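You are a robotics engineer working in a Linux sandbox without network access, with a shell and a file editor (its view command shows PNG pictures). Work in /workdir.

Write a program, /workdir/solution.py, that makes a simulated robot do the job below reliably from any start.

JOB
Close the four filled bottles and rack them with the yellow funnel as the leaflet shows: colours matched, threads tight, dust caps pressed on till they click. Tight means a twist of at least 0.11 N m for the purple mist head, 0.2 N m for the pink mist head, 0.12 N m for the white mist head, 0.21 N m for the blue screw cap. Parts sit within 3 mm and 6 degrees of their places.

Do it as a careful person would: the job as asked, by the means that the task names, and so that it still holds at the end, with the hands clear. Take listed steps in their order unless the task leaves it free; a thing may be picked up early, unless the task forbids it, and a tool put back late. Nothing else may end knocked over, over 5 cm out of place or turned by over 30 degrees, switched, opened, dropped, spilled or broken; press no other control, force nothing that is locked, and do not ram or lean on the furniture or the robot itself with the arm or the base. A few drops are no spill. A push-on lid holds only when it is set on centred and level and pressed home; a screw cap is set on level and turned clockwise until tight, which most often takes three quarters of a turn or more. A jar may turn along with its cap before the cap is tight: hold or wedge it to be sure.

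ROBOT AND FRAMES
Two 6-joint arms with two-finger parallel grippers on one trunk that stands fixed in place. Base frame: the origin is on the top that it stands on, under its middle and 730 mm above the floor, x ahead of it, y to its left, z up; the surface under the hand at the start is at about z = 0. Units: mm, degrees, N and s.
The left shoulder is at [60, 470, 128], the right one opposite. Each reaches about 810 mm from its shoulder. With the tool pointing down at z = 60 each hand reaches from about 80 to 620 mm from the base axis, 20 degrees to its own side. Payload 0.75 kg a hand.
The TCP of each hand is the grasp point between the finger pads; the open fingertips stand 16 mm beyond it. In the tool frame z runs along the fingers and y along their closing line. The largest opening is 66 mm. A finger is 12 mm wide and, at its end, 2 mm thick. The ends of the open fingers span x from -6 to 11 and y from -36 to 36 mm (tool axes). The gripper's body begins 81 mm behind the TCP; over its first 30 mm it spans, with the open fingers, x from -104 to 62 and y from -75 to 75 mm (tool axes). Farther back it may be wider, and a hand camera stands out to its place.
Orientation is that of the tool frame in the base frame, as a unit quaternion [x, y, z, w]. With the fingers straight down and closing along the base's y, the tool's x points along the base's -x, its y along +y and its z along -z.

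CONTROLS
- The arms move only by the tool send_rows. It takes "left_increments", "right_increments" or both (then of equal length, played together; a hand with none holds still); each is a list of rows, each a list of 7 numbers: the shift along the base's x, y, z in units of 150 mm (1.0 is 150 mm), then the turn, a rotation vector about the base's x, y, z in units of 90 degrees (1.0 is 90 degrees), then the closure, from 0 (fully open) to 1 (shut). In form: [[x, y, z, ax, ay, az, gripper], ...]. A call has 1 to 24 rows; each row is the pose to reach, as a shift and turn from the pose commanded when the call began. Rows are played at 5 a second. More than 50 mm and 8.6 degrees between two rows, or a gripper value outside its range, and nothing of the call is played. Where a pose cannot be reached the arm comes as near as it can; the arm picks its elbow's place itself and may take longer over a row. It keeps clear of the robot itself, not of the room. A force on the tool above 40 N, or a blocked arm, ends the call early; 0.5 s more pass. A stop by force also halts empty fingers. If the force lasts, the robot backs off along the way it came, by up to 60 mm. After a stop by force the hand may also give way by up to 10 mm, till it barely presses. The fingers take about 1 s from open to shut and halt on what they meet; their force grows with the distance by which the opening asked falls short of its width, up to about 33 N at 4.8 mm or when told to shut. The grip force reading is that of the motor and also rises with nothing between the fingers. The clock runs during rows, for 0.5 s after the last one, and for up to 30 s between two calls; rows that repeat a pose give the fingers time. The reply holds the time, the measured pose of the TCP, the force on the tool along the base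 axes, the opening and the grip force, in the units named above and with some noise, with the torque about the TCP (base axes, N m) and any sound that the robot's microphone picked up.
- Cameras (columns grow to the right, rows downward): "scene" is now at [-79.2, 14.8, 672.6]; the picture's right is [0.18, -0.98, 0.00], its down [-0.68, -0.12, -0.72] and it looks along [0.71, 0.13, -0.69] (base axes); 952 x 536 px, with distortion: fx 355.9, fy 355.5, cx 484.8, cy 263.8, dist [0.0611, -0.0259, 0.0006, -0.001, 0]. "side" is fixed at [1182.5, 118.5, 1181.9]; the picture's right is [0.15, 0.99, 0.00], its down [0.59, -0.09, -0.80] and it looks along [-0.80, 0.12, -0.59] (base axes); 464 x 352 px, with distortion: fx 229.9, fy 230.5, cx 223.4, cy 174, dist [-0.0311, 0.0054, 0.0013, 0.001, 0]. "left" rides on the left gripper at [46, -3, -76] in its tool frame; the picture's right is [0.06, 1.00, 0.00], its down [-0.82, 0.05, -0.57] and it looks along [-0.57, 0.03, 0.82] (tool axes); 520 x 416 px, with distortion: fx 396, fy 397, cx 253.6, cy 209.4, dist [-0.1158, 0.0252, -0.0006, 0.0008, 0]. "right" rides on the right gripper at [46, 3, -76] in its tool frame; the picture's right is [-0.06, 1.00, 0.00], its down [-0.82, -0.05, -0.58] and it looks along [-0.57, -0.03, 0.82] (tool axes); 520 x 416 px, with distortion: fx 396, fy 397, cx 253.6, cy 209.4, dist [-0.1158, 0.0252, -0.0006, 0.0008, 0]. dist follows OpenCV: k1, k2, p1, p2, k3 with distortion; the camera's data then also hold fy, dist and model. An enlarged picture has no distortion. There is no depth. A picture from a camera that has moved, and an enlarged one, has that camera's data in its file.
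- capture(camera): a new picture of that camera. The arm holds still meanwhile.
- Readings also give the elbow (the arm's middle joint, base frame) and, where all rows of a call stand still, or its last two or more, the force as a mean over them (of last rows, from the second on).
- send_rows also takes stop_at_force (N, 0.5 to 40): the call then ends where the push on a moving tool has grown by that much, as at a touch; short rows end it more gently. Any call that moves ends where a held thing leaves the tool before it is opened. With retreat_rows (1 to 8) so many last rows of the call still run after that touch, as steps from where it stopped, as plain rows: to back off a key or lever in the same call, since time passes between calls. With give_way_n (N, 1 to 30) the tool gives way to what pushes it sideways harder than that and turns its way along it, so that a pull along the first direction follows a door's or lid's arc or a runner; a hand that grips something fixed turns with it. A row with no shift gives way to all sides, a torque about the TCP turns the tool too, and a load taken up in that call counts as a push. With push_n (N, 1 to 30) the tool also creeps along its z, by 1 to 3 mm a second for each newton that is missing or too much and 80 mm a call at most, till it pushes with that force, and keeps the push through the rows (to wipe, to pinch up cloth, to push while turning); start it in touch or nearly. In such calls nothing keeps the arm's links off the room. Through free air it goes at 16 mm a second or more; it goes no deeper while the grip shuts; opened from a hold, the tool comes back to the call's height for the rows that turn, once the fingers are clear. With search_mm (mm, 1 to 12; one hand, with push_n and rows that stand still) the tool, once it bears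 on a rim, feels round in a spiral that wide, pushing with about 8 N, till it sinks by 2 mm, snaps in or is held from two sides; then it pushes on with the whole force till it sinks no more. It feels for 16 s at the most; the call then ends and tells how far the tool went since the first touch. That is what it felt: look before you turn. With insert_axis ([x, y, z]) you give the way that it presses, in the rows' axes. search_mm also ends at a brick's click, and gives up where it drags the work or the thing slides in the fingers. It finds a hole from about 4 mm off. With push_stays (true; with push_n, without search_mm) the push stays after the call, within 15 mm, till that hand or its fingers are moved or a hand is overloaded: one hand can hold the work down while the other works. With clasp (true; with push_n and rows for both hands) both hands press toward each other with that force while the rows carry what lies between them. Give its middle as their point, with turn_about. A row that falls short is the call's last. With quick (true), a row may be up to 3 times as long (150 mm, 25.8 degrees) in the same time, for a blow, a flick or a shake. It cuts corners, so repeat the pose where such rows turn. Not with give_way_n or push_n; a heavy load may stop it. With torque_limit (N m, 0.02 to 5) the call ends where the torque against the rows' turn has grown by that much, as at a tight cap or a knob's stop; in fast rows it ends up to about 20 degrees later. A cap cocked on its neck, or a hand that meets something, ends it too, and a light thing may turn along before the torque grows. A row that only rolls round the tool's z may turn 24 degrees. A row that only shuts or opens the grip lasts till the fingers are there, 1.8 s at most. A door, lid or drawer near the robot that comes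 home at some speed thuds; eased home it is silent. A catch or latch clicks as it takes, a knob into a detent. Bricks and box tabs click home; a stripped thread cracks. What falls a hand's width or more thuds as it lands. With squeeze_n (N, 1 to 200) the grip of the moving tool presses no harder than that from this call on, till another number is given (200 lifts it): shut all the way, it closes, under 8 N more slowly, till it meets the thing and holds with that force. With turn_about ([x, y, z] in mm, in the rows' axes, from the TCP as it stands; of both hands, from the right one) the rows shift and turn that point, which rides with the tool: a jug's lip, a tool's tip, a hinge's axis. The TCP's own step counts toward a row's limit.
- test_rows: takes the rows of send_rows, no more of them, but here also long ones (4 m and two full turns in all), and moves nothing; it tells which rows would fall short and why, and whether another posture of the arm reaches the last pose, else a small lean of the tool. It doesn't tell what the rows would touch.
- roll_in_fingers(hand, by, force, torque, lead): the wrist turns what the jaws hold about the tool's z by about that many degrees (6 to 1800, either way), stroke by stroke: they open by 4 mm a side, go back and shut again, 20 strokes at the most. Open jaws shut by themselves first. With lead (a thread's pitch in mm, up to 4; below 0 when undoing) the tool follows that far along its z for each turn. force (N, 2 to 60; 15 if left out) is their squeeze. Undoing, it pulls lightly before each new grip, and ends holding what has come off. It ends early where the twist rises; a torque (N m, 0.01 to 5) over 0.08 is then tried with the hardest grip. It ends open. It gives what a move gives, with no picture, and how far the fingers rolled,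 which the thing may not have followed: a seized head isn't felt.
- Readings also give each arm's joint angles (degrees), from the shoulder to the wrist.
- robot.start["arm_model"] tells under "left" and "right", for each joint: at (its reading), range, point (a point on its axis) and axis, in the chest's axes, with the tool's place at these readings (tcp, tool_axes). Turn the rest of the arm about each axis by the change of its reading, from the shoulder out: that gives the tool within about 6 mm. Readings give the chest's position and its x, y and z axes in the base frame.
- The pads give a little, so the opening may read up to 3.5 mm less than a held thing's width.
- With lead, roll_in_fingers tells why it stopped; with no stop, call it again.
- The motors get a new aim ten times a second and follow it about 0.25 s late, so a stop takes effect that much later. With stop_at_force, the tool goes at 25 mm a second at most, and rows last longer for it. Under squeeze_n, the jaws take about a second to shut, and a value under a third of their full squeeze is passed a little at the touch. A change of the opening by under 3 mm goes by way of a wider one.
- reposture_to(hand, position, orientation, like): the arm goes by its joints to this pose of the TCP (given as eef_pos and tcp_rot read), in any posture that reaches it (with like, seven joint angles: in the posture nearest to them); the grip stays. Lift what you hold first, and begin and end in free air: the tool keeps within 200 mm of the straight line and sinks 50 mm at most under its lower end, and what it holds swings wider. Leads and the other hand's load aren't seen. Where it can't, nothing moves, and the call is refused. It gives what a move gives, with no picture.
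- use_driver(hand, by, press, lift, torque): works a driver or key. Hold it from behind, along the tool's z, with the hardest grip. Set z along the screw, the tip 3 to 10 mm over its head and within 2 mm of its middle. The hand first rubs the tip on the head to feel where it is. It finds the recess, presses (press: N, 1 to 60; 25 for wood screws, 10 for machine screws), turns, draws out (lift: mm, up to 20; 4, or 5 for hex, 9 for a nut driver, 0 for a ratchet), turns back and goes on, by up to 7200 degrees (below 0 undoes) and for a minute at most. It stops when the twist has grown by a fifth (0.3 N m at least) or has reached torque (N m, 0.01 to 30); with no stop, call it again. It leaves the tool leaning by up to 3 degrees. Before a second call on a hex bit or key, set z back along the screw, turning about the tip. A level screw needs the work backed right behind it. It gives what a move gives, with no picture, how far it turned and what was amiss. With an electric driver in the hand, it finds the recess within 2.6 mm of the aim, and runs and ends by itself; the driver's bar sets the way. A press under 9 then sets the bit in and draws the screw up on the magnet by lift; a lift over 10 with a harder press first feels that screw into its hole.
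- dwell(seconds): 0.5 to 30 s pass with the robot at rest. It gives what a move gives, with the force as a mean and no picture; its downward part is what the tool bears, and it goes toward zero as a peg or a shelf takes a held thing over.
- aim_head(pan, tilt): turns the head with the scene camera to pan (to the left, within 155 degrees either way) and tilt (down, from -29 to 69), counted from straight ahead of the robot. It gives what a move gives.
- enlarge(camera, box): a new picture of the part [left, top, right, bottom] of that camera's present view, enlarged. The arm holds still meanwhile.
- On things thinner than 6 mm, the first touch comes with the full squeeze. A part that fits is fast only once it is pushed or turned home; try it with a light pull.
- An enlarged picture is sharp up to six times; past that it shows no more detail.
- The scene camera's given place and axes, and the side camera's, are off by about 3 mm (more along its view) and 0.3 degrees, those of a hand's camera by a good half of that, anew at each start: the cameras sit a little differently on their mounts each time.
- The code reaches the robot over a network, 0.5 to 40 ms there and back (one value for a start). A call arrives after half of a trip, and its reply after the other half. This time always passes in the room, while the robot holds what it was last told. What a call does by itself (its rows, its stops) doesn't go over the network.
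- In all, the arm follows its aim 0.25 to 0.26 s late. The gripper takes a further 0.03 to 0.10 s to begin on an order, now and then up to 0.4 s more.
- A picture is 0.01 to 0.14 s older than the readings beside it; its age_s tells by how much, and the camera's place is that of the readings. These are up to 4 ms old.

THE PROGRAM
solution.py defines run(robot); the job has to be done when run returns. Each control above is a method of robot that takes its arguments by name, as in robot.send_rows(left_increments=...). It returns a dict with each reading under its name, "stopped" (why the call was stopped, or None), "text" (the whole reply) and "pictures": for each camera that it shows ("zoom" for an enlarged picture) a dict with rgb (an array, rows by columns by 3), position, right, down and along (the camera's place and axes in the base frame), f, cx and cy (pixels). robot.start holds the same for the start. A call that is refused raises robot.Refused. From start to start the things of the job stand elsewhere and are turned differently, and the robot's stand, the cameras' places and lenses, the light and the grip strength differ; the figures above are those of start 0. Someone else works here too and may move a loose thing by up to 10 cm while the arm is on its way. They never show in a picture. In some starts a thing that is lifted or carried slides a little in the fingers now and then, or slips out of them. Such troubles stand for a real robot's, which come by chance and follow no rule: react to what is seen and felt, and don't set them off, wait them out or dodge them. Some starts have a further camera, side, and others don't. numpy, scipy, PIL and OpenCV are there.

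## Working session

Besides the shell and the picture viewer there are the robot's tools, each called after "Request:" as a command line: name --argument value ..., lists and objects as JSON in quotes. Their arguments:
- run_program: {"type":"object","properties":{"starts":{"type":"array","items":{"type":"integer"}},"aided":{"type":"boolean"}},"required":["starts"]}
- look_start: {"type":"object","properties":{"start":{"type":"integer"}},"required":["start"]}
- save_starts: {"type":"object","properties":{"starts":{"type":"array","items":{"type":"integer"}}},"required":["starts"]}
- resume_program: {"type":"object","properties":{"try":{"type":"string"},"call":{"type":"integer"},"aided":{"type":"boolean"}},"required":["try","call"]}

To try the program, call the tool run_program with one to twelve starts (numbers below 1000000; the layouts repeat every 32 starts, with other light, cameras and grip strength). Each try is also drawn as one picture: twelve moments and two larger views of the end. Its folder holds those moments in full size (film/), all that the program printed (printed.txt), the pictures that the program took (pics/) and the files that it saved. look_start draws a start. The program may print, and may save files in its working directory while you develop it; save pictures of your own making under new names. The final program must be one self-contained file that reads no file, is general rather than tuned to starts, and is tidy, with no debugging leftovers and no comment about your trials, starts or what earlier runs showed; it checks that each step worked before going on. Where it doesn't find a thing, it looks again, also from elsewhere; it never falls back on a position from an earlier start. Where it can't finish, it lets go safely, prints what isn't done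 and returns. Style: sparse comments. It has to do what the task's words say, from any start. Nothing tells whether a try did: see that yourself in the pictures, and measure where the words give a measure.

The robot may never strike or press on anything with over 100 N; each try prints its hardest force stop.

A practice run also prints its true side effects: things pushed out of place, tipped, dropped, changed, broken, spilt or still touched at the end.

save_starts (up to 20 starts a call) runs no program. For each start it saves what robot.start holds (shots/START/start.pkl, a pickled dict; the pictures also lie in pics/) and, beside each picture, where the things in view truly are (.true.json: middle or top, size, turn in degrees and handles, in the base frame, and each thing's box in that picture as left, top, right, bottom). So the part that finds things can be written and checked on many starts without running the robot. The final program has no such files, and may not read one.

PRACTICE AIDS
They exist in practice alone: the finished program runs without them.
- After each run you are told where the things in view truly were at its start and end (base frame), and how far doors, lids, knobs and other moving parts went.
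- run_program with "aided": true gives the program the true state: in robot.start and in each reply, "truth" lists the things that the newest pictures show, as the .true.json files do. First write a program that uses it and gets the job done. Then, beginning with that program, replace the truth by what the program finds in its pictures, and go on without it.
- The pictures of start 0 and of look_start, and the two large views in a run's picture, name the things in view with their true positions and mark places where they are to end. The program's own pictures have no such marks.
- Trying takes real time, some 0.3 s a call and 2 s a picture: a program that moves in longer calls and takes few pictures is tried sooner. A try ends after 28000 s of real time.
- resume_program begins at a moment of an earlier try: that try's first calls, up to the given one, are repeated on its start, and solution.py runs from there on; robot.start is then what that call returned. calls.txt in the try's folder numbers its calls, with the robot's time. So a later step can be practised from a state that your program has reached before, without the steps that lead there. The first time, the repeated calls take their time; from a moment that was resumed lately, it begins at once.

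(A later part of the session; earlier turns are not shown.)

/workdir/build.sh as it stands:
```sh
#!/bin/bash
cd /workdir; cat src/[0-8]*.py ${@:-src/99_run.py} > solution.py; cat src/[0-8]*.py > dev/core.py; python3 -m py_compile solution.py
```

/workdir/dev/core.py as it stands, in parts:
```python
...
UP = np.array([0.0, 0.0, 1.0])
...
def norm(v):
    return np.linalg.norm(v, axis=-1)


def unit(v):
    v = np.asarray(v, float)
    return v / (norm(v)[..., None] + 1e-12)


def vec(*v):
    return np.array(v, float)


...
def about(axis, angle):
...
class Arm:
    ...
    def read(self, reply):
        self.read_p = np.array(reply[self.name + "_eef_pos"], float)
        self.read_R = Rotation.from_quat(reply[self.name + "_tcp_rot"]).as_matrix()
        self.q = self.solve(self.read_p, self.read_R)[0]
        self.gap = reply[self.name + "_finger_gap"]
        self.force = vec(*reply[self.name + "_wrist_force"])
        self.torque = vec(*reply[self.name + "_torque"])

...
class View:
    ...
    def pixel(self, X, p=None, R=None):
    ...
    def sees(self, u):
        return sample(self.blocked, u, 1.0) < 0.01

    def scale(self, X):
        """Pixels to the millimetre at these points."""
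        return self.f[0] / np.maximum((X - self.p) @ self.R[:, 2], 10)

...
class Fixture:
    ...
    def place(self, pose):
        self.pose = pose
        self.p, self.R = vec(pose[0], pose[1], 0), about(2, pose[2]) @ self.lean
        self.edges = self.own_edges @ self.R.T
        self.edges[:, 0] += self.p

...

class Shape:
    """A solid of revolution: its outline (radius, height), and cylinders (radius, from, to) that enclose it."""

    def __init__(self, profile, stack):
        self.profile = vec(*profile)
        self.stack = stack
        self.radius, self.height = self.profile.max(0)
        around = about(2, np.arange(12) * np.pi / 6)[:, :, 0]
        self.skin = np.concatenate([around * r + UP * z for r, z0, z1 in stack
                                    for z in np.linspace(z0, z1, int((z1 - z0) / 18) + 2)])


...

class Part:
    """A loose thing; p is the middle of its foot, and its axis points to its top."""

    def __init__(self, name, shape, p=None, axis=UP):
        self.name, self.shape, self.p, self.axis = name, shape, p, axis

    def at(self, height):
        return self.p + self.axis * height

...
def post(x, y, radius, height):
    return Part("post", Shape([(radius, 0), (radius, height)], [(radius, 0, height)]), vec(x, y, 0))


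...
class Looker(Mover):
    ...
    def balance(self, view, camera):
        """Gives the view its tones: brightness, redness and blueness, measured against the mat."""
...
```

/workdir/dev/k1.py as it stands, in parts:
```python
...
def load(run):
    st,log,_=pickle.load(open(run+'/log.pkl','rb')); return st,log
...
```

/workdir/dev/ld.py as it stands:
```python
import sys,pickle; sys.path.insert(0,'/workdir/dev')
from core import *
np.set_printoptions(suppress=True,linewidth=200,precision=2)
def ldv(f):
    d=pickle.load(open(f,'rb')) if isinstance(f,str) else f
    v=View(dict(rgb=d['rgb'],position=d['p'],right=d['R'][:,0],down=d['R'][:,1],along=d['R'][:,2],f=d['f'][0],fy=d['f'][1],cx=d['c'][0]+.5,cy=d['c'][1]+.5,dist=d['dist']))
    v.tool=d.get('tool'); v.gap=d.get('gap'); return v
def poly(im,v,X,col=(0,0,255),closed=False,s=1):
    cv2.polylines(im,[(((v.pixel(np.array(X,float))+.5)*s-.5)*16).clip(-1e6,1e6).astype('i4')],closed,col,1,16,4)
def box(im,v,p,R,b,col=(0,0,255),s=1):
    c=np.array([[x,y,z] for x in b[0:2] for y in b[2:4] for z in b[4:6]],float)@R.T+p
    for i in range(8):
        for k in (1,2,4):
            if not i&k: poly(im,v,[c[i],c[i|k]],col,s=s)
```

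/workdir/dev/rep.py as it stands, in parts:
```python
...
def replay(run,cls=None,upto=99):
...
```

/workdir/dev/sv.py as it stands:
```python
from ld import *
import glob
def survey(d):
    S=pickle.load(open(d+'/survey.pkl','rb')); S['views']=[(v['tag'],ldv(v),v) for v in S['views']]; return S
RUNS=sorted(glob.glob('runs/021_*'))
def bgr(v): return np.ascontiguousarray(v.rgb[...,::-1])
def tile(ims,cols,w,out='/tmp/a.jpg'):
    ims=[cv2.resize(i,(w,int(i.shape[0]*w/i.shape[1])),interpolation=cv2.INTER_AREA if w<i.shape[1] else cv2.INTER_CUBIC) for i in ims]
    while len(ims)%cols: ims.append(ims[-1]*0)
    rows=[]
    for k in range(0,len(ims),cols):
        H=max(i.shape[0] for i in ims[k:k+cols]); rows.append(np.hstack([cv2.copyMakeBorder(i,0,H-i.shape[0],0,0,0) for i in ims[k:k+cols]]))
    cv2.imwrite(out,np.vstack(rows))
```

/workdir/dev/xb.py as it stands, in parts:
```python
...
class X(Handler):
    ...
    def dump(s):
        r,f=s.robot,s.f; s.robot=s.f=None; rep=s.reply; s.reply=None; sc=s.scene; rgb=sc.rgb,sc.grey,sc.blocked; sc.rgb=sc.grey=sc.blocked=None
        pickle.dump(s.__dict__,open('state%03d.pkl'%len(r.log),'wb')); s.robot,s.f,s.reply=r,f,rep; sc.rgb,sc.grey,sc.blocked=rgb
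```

View /workdir/start0/pics/000_scene.png

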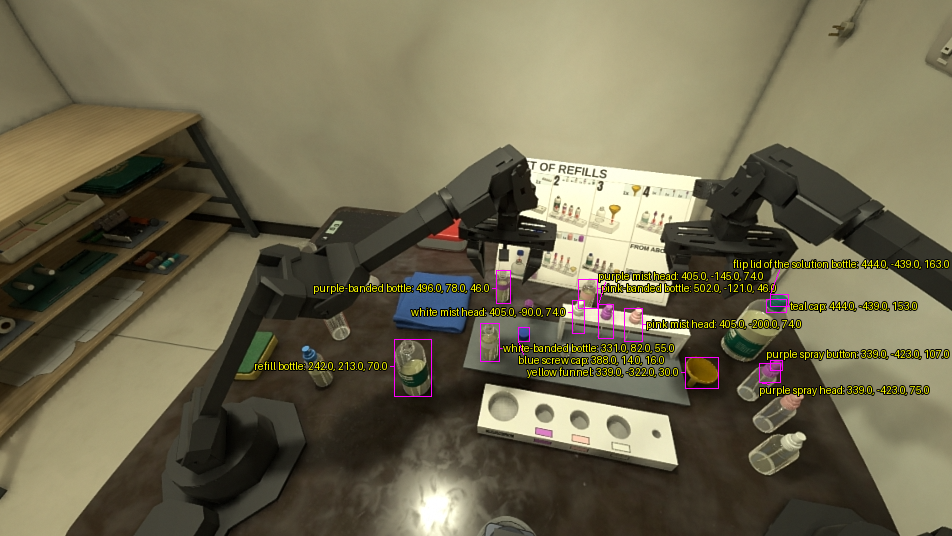

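```bash
cd /workdir && cat > /tmp/a.py <<'E'
from sv import *
S=survey('runs/021_start37')
print([(t,v.rgb.shape[:2],int(v.f[0])) for t,v,_ in S['views']])
for n,t in S['truth'].items(): print(n,{k:v for k,v in t.items() if k in('centre','size','tilt','yaw')})
tile([bgr(v) for t,v,_ in S['views'] if t in('tile',)],2,952)
tile([bgr(v) for t,v,_ in S['views'] if t not in('tile','scene','over')],4,480,'/tmp/b.jpg')
E
./py /tmp/a.py
```

```text
[('scene', (536, 952), 355), ('over', (537, 952), 912), ('tile', (537, 952), 1505), ('tile', (537, 952), 1402), ('tile', (537, 952), 1744), ('tile', (537, 952), 1633), ('hand', (416, 520), 396), ('hand', (416, 520), 396), ('hand', (416, 520), 396), ('hand', (416, 520), 396), ('hand', (416, 520), 396), ('hand', (416, 520), 396), ('close blue screw cap', (416, 520), 396), ('closez blue screw cap', (417, 520), 769), ('close pink dust cap', (416, 520), 396), ('closez pink dust cap', (417, 520), 769)]
yellow funnel {'centre': [479.0, -184.0, 30.0], 'size': [52.0, 52.0, 60.0], 'yaw': 12.0, 'tilt': 0}
purple-banded bottle {'centre': [476.0, 68.0, 46.0], 'size': [32.0, 32.0, 92.0], 'yaw': 157.0, 'tilt': 0}
pink-banded bottle {'centre': [500.0, -81.0, 46.0], 'size': [32.0, 32.0, 92.0], 'yaw': -158.0, 'tilt': 0}
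white-banded bottle {'centre': [306.0, 66.0, 55.0], 'size': [38.0, 38.0, 94.0], 'yaw': -143.0, 'tilt': 0}
refill bottle {'centre': [334.0, -170.0, 78.0], 'size': [54.0, 54.0, 140.0], 'yaw': -103.0, 'tilt': 0}
purple mist head {'centre': [405.0, -195.0, 74.0], 'size': [21.0, 21.0, 105.0], 'yaw': -90.0, 'tilt': 0}
purple dust cap {'centre': [367.0, -267.0, 19.0], 'size': [19.0, 19.0, 22.0], 'yaw': 0.0, 'tilt': 0}
pink mist head {'centre': [405.0, -250.0, 74.0], 'size': [21.0, 21.0, 105.0], 'yaw': -90.0, 'tilt': 0}
white mist head {'centre': [405.0, -140.0, 74.0], 'size': [21.0, 21.0, 105.0], 'yaw': -90.0, 'tilt': 0}
white dust cap {'centre': [333.0, -319.0, 19.0], 'size': [19.0, 19.0, 22.0], 'yaw': -6.0, 'tilt': 0}
blue screw cap {'centre': [436.0, -359.0, 13.0], 'size': [26.0, 26.0, 15.0], 'yaw': -175.0, 'tilt': 30}
purple spray button {'centre': [339.0, -473.0, 107.0]}
flip lid of the solution bottle {'centre': [444.0, -488.0, 163.0]}
teal cap {'centre': [444.0, -489.0, 153.0], 'size': [26.0, 26.0, 20.0], 'yaw': 160.0, 'tilt': 0}
pink spray button {'centre': [282.0, -481.0, 107.0]}
white spray button {'centre': [213.0, -455.0, 109.0]}
pink dust cap {'centre': [451.0, -263.0, 10.0], 'size': [19.0, 19.0, 22.0], 'yaw': 55.0, 'tilt': 90}
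green spray button {'centre': [330.0, 370.0, 109.0]}
white spray head {'centre': [213.0, -455.0, 77.0], 'size': [21.0, 21.0, 51.0], 'yaw': 70.0, 'tilt': 0}
purple spray head {'centre': [339.0, -473.0, 75.0], 'size': [21.0, 21.0, 51.0], 'yaw': -30.0, 'tilt': 0}
green spray head {'centre': [330.0, 370.0, 77.0], 'size': [21.0, 21.0, 51.0], 'yaw': -120.0, 'tilt': 0}
refill leaflet {'centre': [643.0, -91.0, 133.0], 'size': [420.0, 193.0, 265.0], 'yaw': -90.0, 'tilt': 0}
sprayer board {'centre': [365.0, -140.0, 47.0], 'size': [440.0, 150.0, 94.0], 'yaw': -90.0, 'tilt': 0}
blue spray button {'centre': [220.0, 350.0, 107.0]}
pink spray head {'centre': [282.0, -481.0, 75.0], 'size': [21.0, 21.0, 51.0], 'yaw': -140.0, 'tilt': 0}
solution bottle {'centre': [444.0, -489.0, 78.0], 'size': [64.0, 64.0, 156.0], 'yaw': 160.0, 'tilt': 0}
purple-topped spray bottle {'centre': [339.0, -473.0, 46.0], 'size': [32.0, 32.0, 92.0], 'yaw': -30.0, 'tilt': 0}
```

View /tmp/a.jpg

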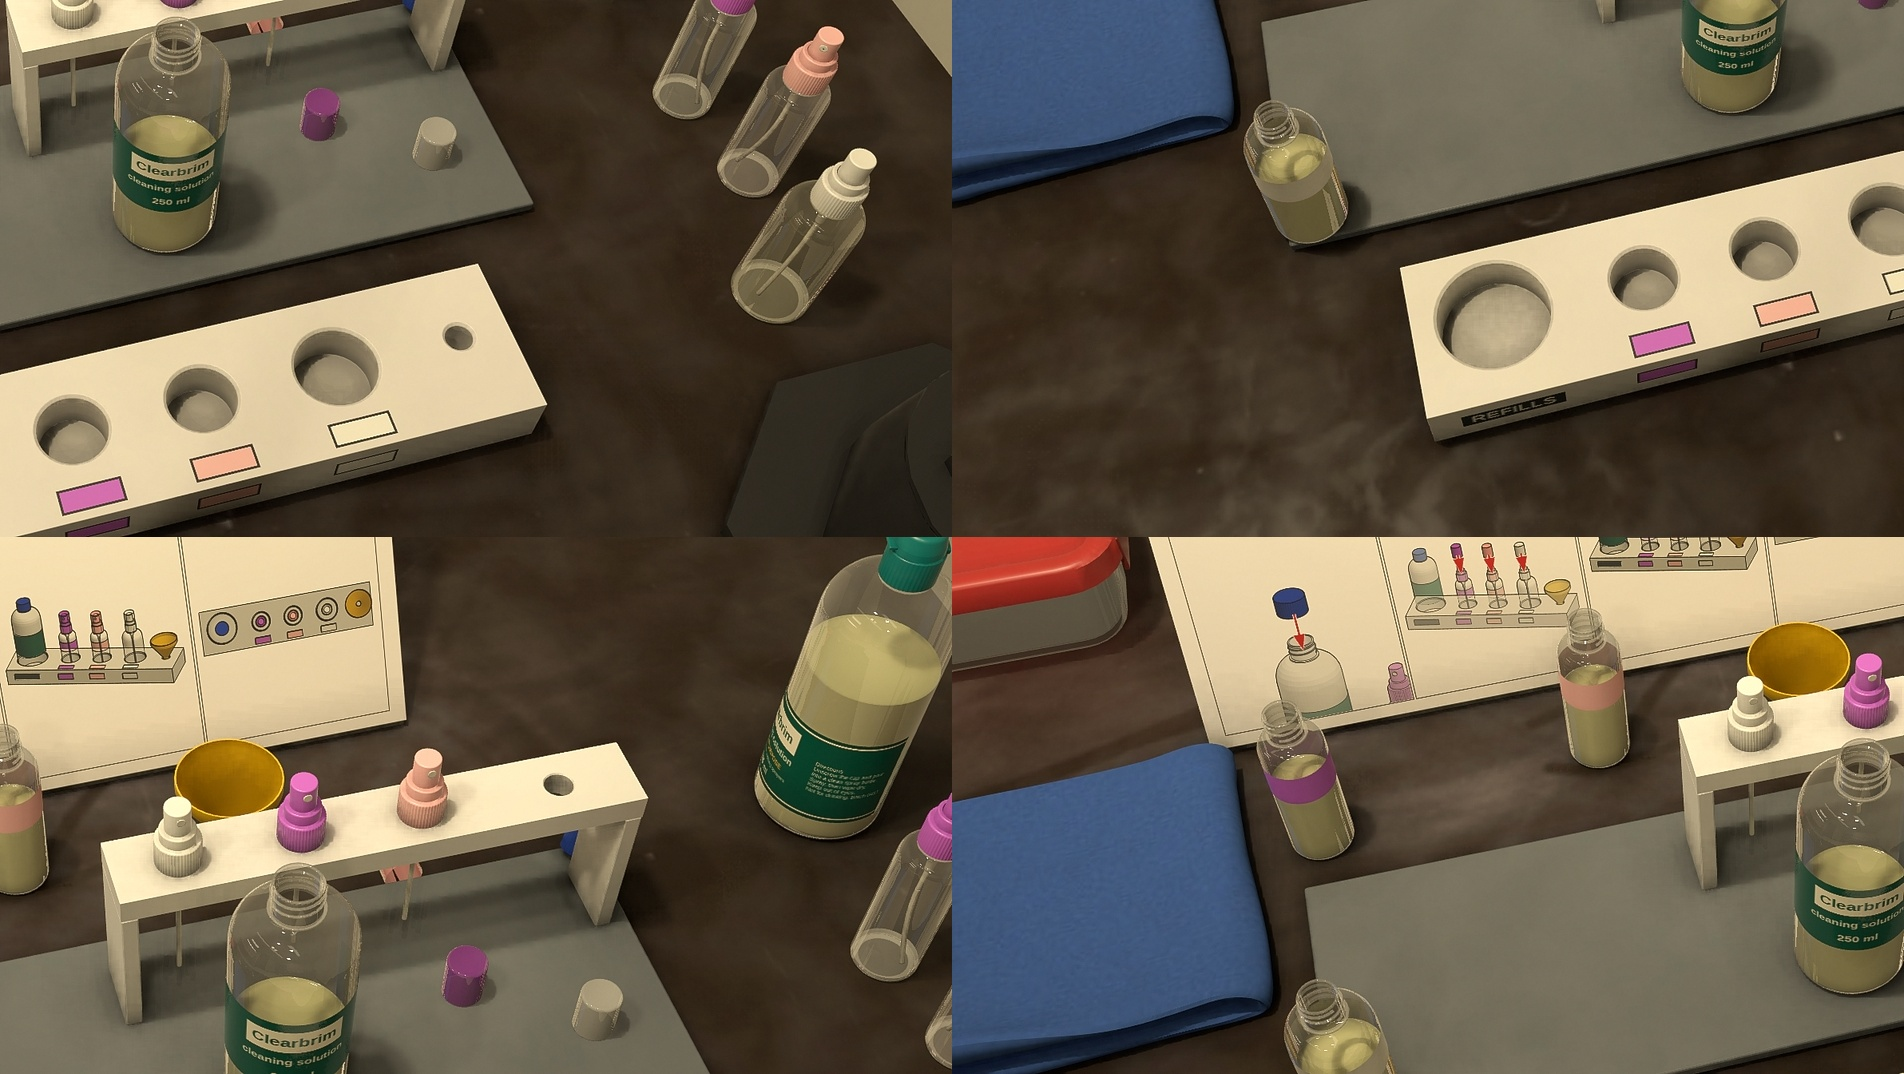

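View /tmp/b.jpg

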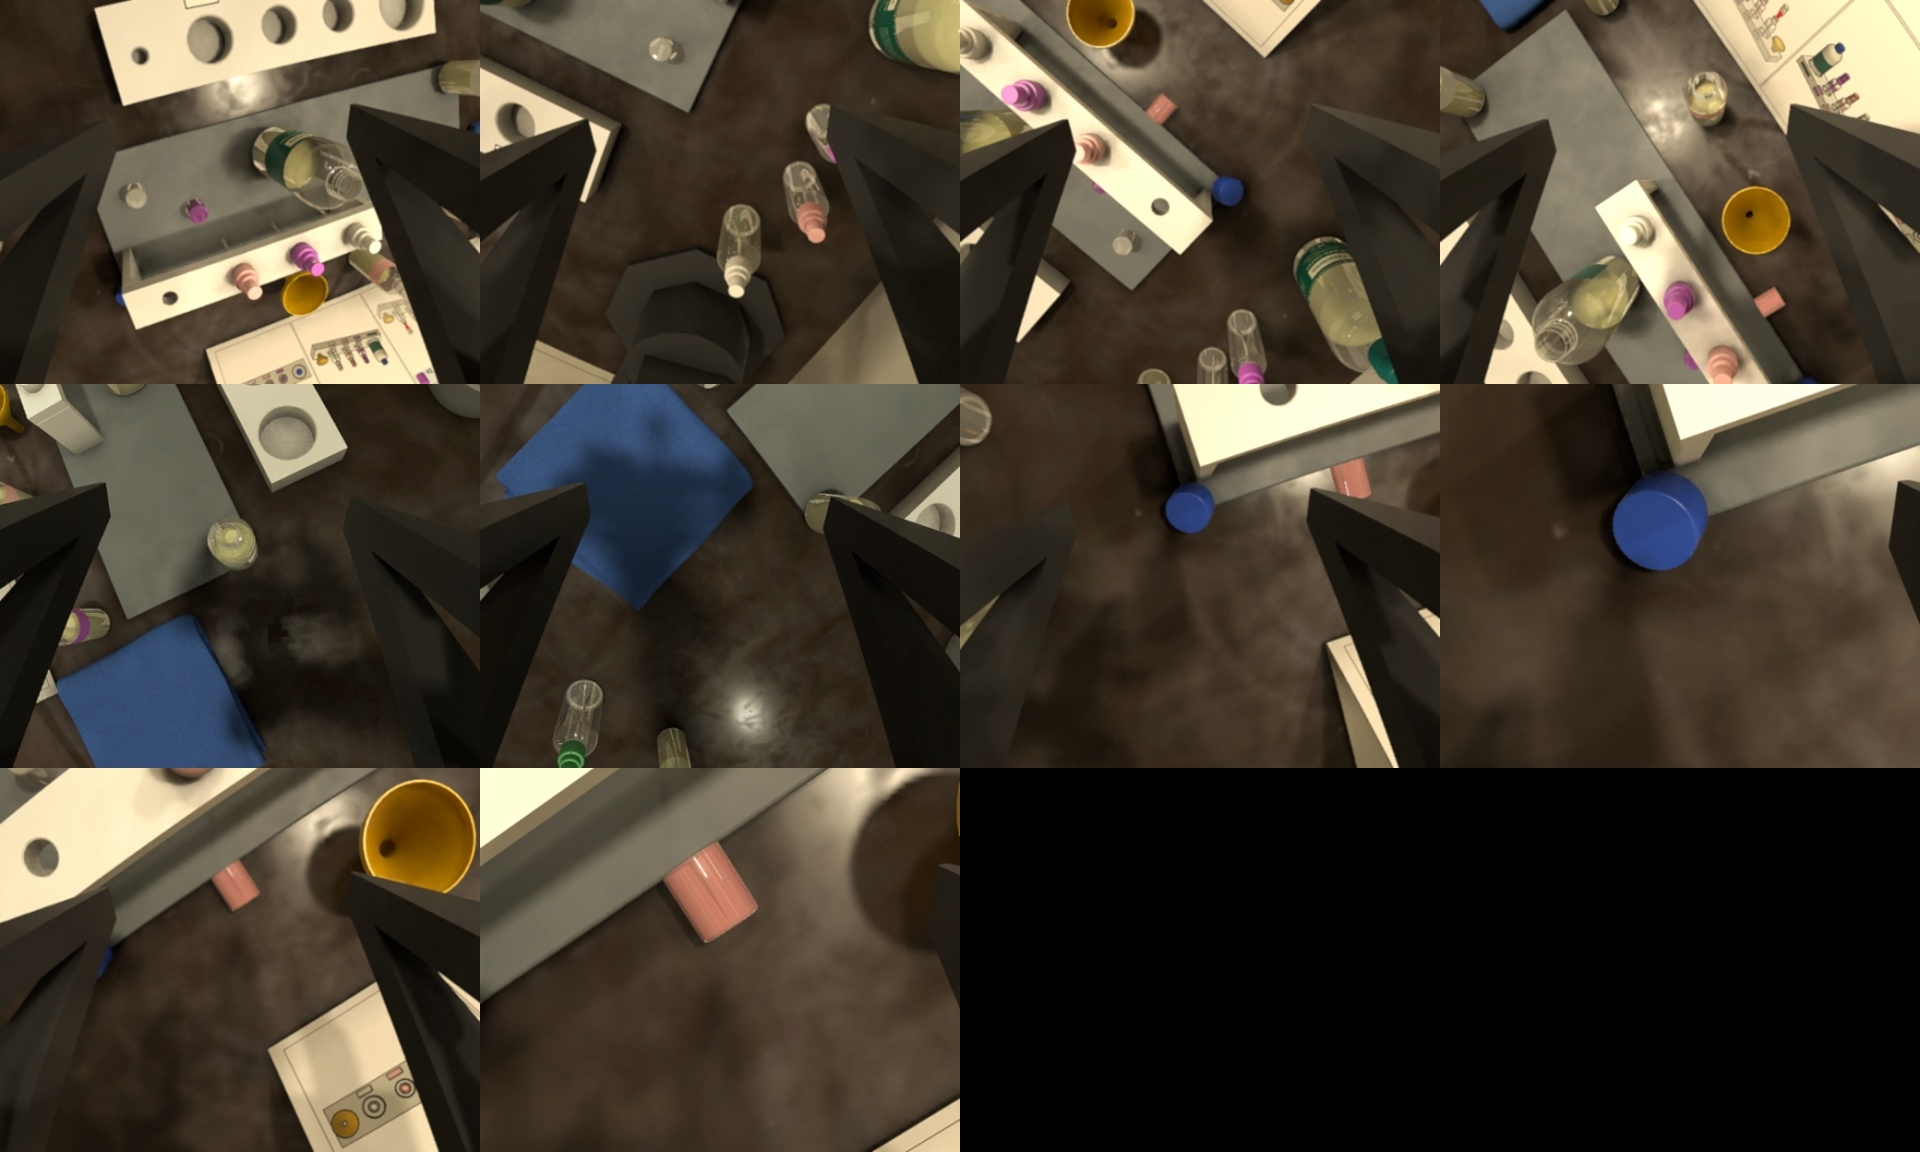

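```bash
cd /workdir && ls runs/016_start20/*.pkl runs/018_start20/*.pkl runs/019_start20/*.pkl runs/011_start29/*.pkl | sed 's/runs.//' | tr '\n' ' '; cat > /tmp/a.py <<'E'
from sv import *
fs=sorted(glob.glob('runs/018_start20/*_[pho][rev][ele]*.pkl'))[:8]+sorted(glob.glob('runs/016_start20/*_over.pkl'))[:4]+sorted(glob.glob('runs/016_start20/*_pre.pkl'))[:4]
print(fs)
tile([bgr(ldv(f)) for f in fs],4,480)
E
./py /tmp/a.py
```

```text
011_start29/015_pre.pkl 011_start29/024_held.pkl 011_start29/027_over.pkl 011_start29/033_hov.pkl 011_start29/042_done.pkl 011_start29/045_pre.pkl 011_start29/053_held.pkl 011_start29/056_over.pkl 011_start29/059_hov.pkl 011_start29/068_done.pkl 011_start29/071_pre.pkl 011_start29/078_held.pkl 011_start29/081_over.pkl 011_start29/085_hov.pkl 011_start29/094_done.pkl 011_start29/098_pre.pkl 011_start29/107_held.pkl 011_start29/109_over.pkl 011_start29/113_hov.pkl 011_start29/120_neck.pkl 011_start29/121_neck.pkl 011_start29/128_on.pkl 011_start29/130_roll.pkl 011_start29/132_roll.pkl 011_start29/134_roll.pkl 011_start29/log.pkl 016_start20/016_pre.pkl 016_start20/025_held.pkl 016_start20/028_over.pkl 016_start20/034_hov.pkl 016_start20/040_done.pkl 016_start20/044_pre.pkl 016_start20/050_held.pkl 016_start20/053_over.pkl 016_start20/057_hov.pkl 016_start20/063_done.pkl 016_start20/066_pre.pkl 016_start20/075_held.pkl 016_start20/078_over.pkl 016_start20/084_hov.pkl 016_start20/090_done.pkl 016_start20/095_pre.pkl 016_start20/104_held.pkl 016_start20/108_over.pkl 016_start20/110_hov.pkl 016_start20/116_done.pkl 016_start20/119_pre.pkl 016_start20/129_held.pkl 016_start20/133_over.pkl 016_start20/139_hov.pkl 016_start20/145_done.pkl 016_start20/state145.pkl 018_start20/017_pre.pkl 018_start20/023_held.pkl 018_start20/026_over.pkl 018_start20/030_hov.pkl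 018_start20/086_done.pkl 018_start20/090_pre.pkl 018_start20/100_held.pkl 018_start20/103_over.pkl 018_start20/106_hov.pkl 018_start20/151_done.pkl 018_start20/154_pre.pkl 018_start20/163_held.pkl 018_start20/165_over.pkl 018_start20/171_hov.pkl 018_start20/220_done.pkl 018_start20/224_pre.pkl 018_start20/230_held.pkl 018_start20/233_over.pkl 018_start20/239_hov.pkl 018_start20/288_done.pkl 018_start20/291_pre.pkl 018_start20/300_held.pkl 018_start20/303_over.pkl 018_start20/307_hov.pkl 018_start20/322_cap.pkl 018_start20/325_done.pkl 018_start20/326_cap.pkl 018_start20/log.pkl 019_start20/017_pre.pkl 019_start20/025_held.pkl 019_start20/028_over.pkl 019_start20/031_hov.pkl 019_start20/log.pkl ['runs/018_start20/017_pre.pkl', 'runs/018_start20/023_held.pkl', 'runs/018_start20/026_over.pkl', 'runs/018_start20/090_pre.pkl', 'runs/018_start20/100_held.pkl', 'runs/018_start20/103_over.pkl', 'runs/018_start20/154_pre.pkl', 'runs/018_start20/163_held.pkl', 'runs/016_start20/028_over.pkl', 'runs/016_start20/053_over.pkl', 'runs/016_start20/078_over.pkl', 'runs/016_start20/108_over.pkl', 'runs/016_start20/016_pre.pkl', 'runs/016_start20/044_pre.pkl', 'runs/016_start20/066_pre.pkl', 'runs/016_start20/095_pre.pkl']
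```

View /tmp/a.jpg

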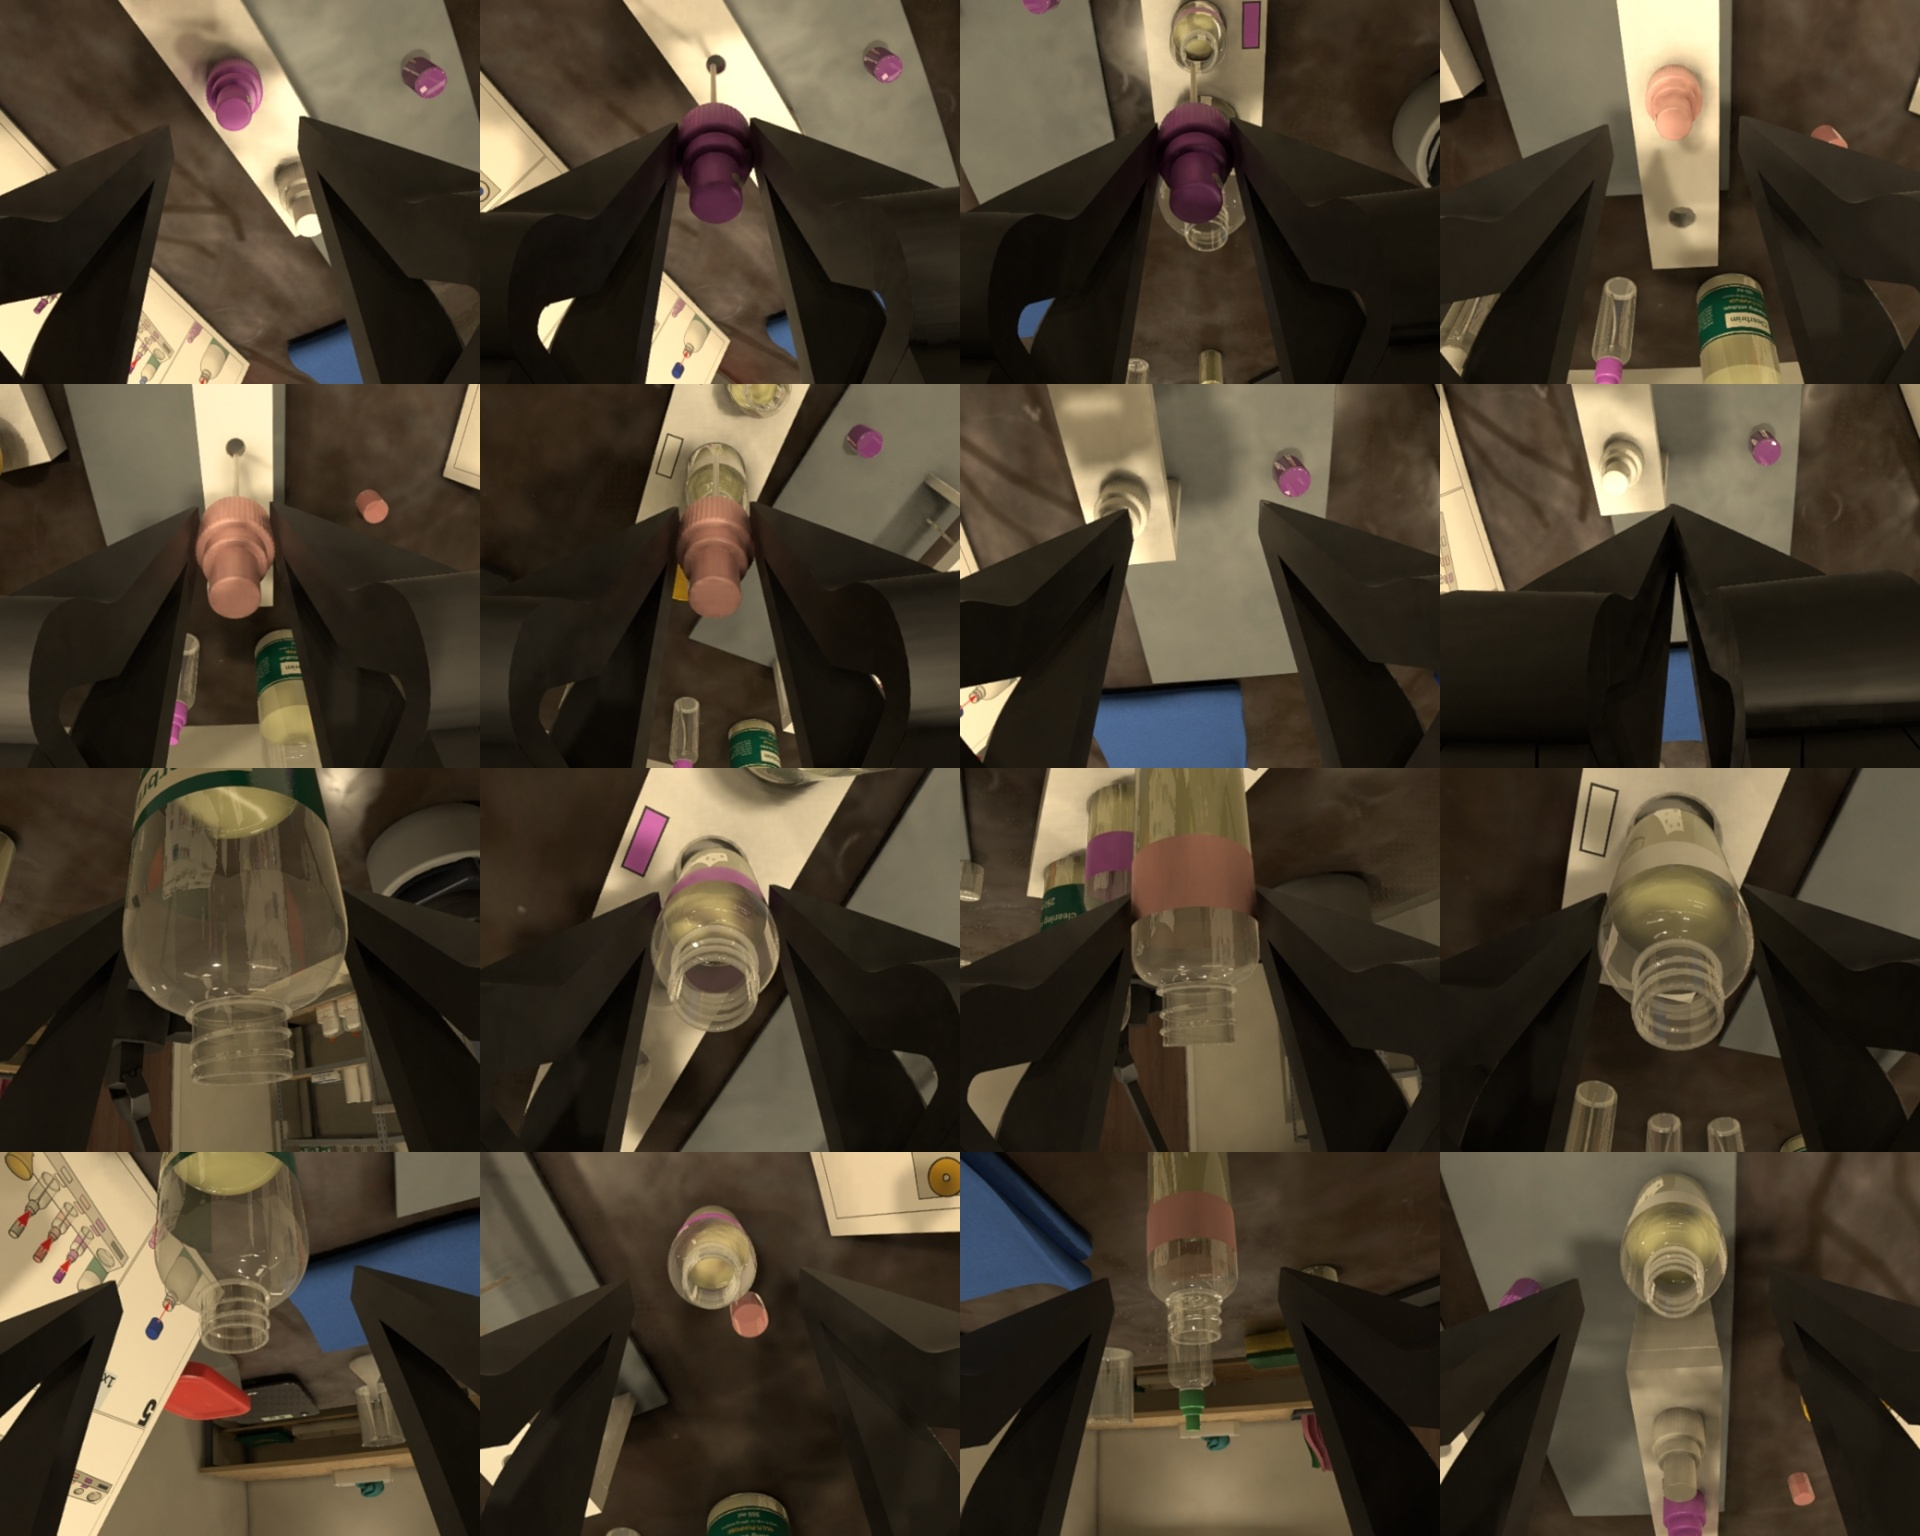

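```bash
cd /workdir && cat > dev/cache.py <<'E'
# caches replayed survey runs for quick offline work
from rep import *
for run in RUNS:
    B,V,S=replay(run)
    out=dict(truth=S['truth'],off=S['off'],start=S['start'],poses=[f.pose for f in (B.rack,B.board,B.leaflet)],
      views=[dict(tag=t,rgb=v.rgb,p=v.p,R=v.R,f=v.f,c=v.c,dist=v.dist,blocked=v.blocked.astype('u1'),camera=d['arm'] or 'scene',arms=d['arms']) for (t,v),d in zip(V,S['views'])])
    pickle.dump(out,open(run+'/cache.pkl','wb'))
E
grep -n "arm=" dev/x9.py | head -2 >/dev/null; ./py dev/cache.py; cat > /tmp/a.py <<'E'
from sv import *
a=ldv('runs/016_start20/078_over.pkl'); b=ldv('runs/018_start20/100_held.pkl');c=ldv('runs/016_start20/028_over.pkl')
S=survey('runs/021_start37'); t=S['views'][5][1]; u=S['views'][4][1]
tile([bgr(a)[0:340,140:400],bgr(c)[0:380,100:400],bgr(b)[80:280,180:330],bgr(t)[60:340,290:420],bgr(u)[190:360,140:480],bgr(u)[390:530,420:640]],3,620)
E
./py /tmp/a.py
```

```text
(no output)
```

View /tmp/a.jpg

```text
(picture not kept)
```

```bash
cd /workdir && python3 - <<'E'
import re
s=open('src/25_parts.py').read()
a=s.index('class Shape:'); b=s.index('class Part:')
new='''PLAIN, OWN, LIQUID = range(3)


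class Shape:
    """A solid of revolution. stack: cylinders (radius, from, to) that enclose it.
    walls: (from, to, radius there, radius here, paint). rims: (height, radius, end, paint)."""

    def __init__(self, stack, walls=(), rims=(), opaque=False):
        self.stack, self.opaque = stack, opaque
        self.radius, _, self.height = np.max(stack, 0)
        around = about(2, np.arange(12) * np.pi / 6)[:, :, 0]
        self.skin = np.concatenate([around * r + UP * z for r, z0, z1 in stack
                                    for z in np.linspace(z0, z1, int((z1 - z0) / 18) + 2)])
        step = 1.5 + self.radius / 10
        marks, slopes = [], []
        for z0, z1, r0, r1, paint in walls:
            count = int(np.hypot(z1 - z0, r1 - r0) / step) + 1
            slopes.append(unit(vec(z1 - z0, r0 - r1)))
            marks += [(r0 + (r1 - r0) * k, z0 + (z1 - z0) * k, side, *slopes[-1], 0, paint)
                      for k in (np.arange(count) + 0.5) / count for side in (-1, 1)]
        for z, r, end, paint in rims:
            slope = slopes[np.argmin([abs(wall[int(end > 0)] - z) for wall in walls])]
            marks += [(r, z, a, *slope, end, paint) for a in np.linspace(0, 2 * np.pi, int(6.3 * r / step), False)]
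        self.marks = vec(*marks).T

    def contour(self, p, axis, eye):
        """Points of the edges seen from the eye, their outward directions, their weights and their paints."""
        r, z, angle, out, up, end, paint = self.marks
        height = np.sum((eye - p) * axis, -1)[..., None]
        toward = eye - p - axis * height + 1e-6
        far, rim = norm(toward)[..., None], end != 0
        grazing = (r - up * (height - z) / out) / far
        angle = np.where(rim, angle, angle * np.arccos(grazing.clip(-1, 1)))
        cos, sin = np.cos(angle), np.sin(angle)
        X = np.stack(np.broadcast_arrays(r * cos, r * sin, z), -1)
        sight = np.stack([far, 0 * far, height], -1) - X
        normal = np.stack(np.broadcast_arrays(out * cos, out * sin, up), -1)
        along = np.where(rim[:, None], np.stack([-sin, cos, 0 * sin], -1),
                         np.stack(np.broadcast_arrays(-up * cos, -up * sin, out), -1))
        across = np.cross(along, unit(sight))
        wall_seen, end_seen = np.sum(normal * sight, -1) > 0, end * sight[..., 2] > 0
        outward = normal * (~rim | self.opaque)[:, None] + UP * end[:, None]
        weight = norm(across) * np.where(rim, wall_seen | end_seen & (self.opaque | (paint == PLAIN)), abs(grazing) < 1)
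        across = unit(across) * np.sign(np.sum(across * outward, -1))[..., None]
        paint = np.broadcast_to(paint, weight.shape)
        if self.opaque:
            discs = np.unique(self.marks[:2].round(1), axis=1)
            t = (discs[1] - z[:, None]) / (sight[..., 2:] + 1e-9)
            beside = X[..., None, :2] + across[..., None, :2] * 0.8 + sight[..., None, :2] * t[..., None]
            covered = np.sum(beside ** 2, -1) < discs[0] ** 2
            weight = weight * ~(covered & (t > 0) & (np.abs(discs[1] - z[:, None]) > 2)).any(-1)
            paint = paint * ~(rim & wall_seen & end_seen | covered.any(-1))
        axes = np.stack([unit(toward), np.cross(axis, unit(toward)), axis + 0 * toward], -2)
        return p[..., None, :] + X @ axes, across @ axes, weight, paint.astype(int)


def bottle(radius, band, shoulder, collar, neck, height):
    bend = [(shoulder + (collar - shoulder) * np.sin(a), neck + (radius - neck) * np.cos(a)) for a in (0, 0.5, 0.95)]
    walls = [(2, band[0], radius, radius, LIQUID), (*band, radius, radius, OWN), (band[1], shoulder, radius, radius, PLAIN),
             *[(z0, z1, r0, r1, PLAIN) for (z0, r0), (z1, r1) in zip(bend, bend[1:])], (collar + 2, height, neck, neck, PLAIN)]
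    rims = [(1, radius - 0.5, -1, LIQUID), (band[0], radius, -1, OWN), (band[1], radius, 1, OWN), (height, neck, 1, PLAIN)]
    return Shape([(radius, 0, collar - 3), (neck + 1, collar - 3, height)], walls, rims)


def cap(radius, top, height):
    return Shape([(radius, 0, height)], [(0, height, radius, top, OWN)], [(0, radius, -1, OWN), (height, top, 1, OWN)], True)


SLIM = bottle(16, (45, 62), 69, 78.5, 8.5, 92)
STOUT = bottle(19, (45.5, 63.5), 70, 80.5, 8.5, 94)
REFILL = bottle(27, (35, 90), 108, 126, 10.8, 140)
FUNNEL = Shape([(5.5, 0, 26), (15, 26, 40), (26, 40, 60)],
               [(0, 24, 4.7, 5.5, OWN), (24, 54, 5.5, 26, OWN), (54, 60, 26, 26, OWN)], [(60, 26, 1, OWN)], True)
HEAD = Shape([(1.5, 0, 72), (10.5, 72, 86), (8.3, 86, 105)],
             [(72, 85, 10.5, 10.5, OWN), (86, 92, 8.2, 8.2, OWN), (92.5, 105, 5.6, 5.6, OWN)],
             [(72, 10.5, -1, OWN), (85, 10.5, 1, OWN), (92, 8.2, 1, OWN), (105, 5.6, 1, OWN)], True)
DUST_CAP = cap(9.5, 9.2, 22)
SCREW_CAP = cap(13, 13, 15)


'''
s=s[:a]+new+s[b:]
s=s.replace('Shape([(radius, 0), (radius, height)], [(radius, 0, height)])','Shape([(radius, 0, height)])')
open('src/25_parts.py','w').write(s)
E
./build.sh; cat > dev/ca.py <<'E'
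from sv import *
import core,time
SHAPE_OF={'refill bottle':REFILL,'purple-banded bottle':SLIM,'pink-banded bottle':SLIM,'white-banded bottle':STOUT,'yellow funnel':FUNNEL,'blue screw cap':SCREW_CAP,
 'purple mist head':HEAD,'pink mist head':HEAD,'white mist head':HEAD,'purple dust cap':DUST_CAP,'pink dust cap':DUST_CAP,'white dust cap':DUST_CAP}
def cached(run,cls=None):
    S=pickle.load(open(run+'/cache.pkl','rb'))
    class Fake: start=S['start']
    B=(cls or Looker)(Fake())
    for f,p in zip((B.rack,B.board,B.leaflet),S['poses']): f.place(p)
    V=[]
    for d in S['views']:
        v=ldv(d); v.blocked=d['blocked'].astype('f4'); v.tag=d['tag']; v.camera=d['camera']
        if v.tag!='scene': B.balance(v,d['camera']); V.append(v)
    return B,V,S
def true_part(S,n):
    t=S['truth'][n]; sh=SHAPE_OF[n]; c=vec(*t['centre'])+S['off']
    return Part(n,sh,c-UP*sh.height/2 if t['tilt']>5 else vec(c[0],c[1],t['foot_top_z'][0]),UP),t['tilt']
def crop(v,part,w=240,draw=True,half=None):
    c=part.at(part.shape.height/2 if part.shape is not HEAD else 88); u=v.pixel(c); h=(half or max(part.shape.radius*1.7,part.shape.height*.6*(part.shape is not HEAD),24))*v.scale(c); s=w/2/h
    im=cv2.warpAffine(bgr(v),np.array([[s,0,w/2-u[0]*s],[0,s,w/2-u[1]*s]]),(w,w),flags=cv2.INTER_CUBIC)
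    if draw:
        X,m,wt,pa=part.shape.contour(part.p,part.axis,v.p)
        for x,k,q in zip((v.pixel(X)-u)*s+w/2,wt,pa):
            if k>.1: cv2.circle(im,(int(x[0]*16),int(x[1]*16)),14,[(255,255,0),(0,0,255),(0,255,0)][q],-1,16,4)
    return im
E
cat > /tmp/a.py <<'E'
from ca import *
B,V,S=cached(RUNS[2]); ims=[]
for n in SHAPE_OF:
    P,t=true_part(S,n)
    vs=[v for v in V if v.sees(v.pixel(P.at(P.shape.height*.7)))]
    ims+=[crop(v,P) for v in vs[1:2]+vs[-1:]]
tile(ims,8,240)
E
./py /tmp/a.py
```

```text
(no output)
```

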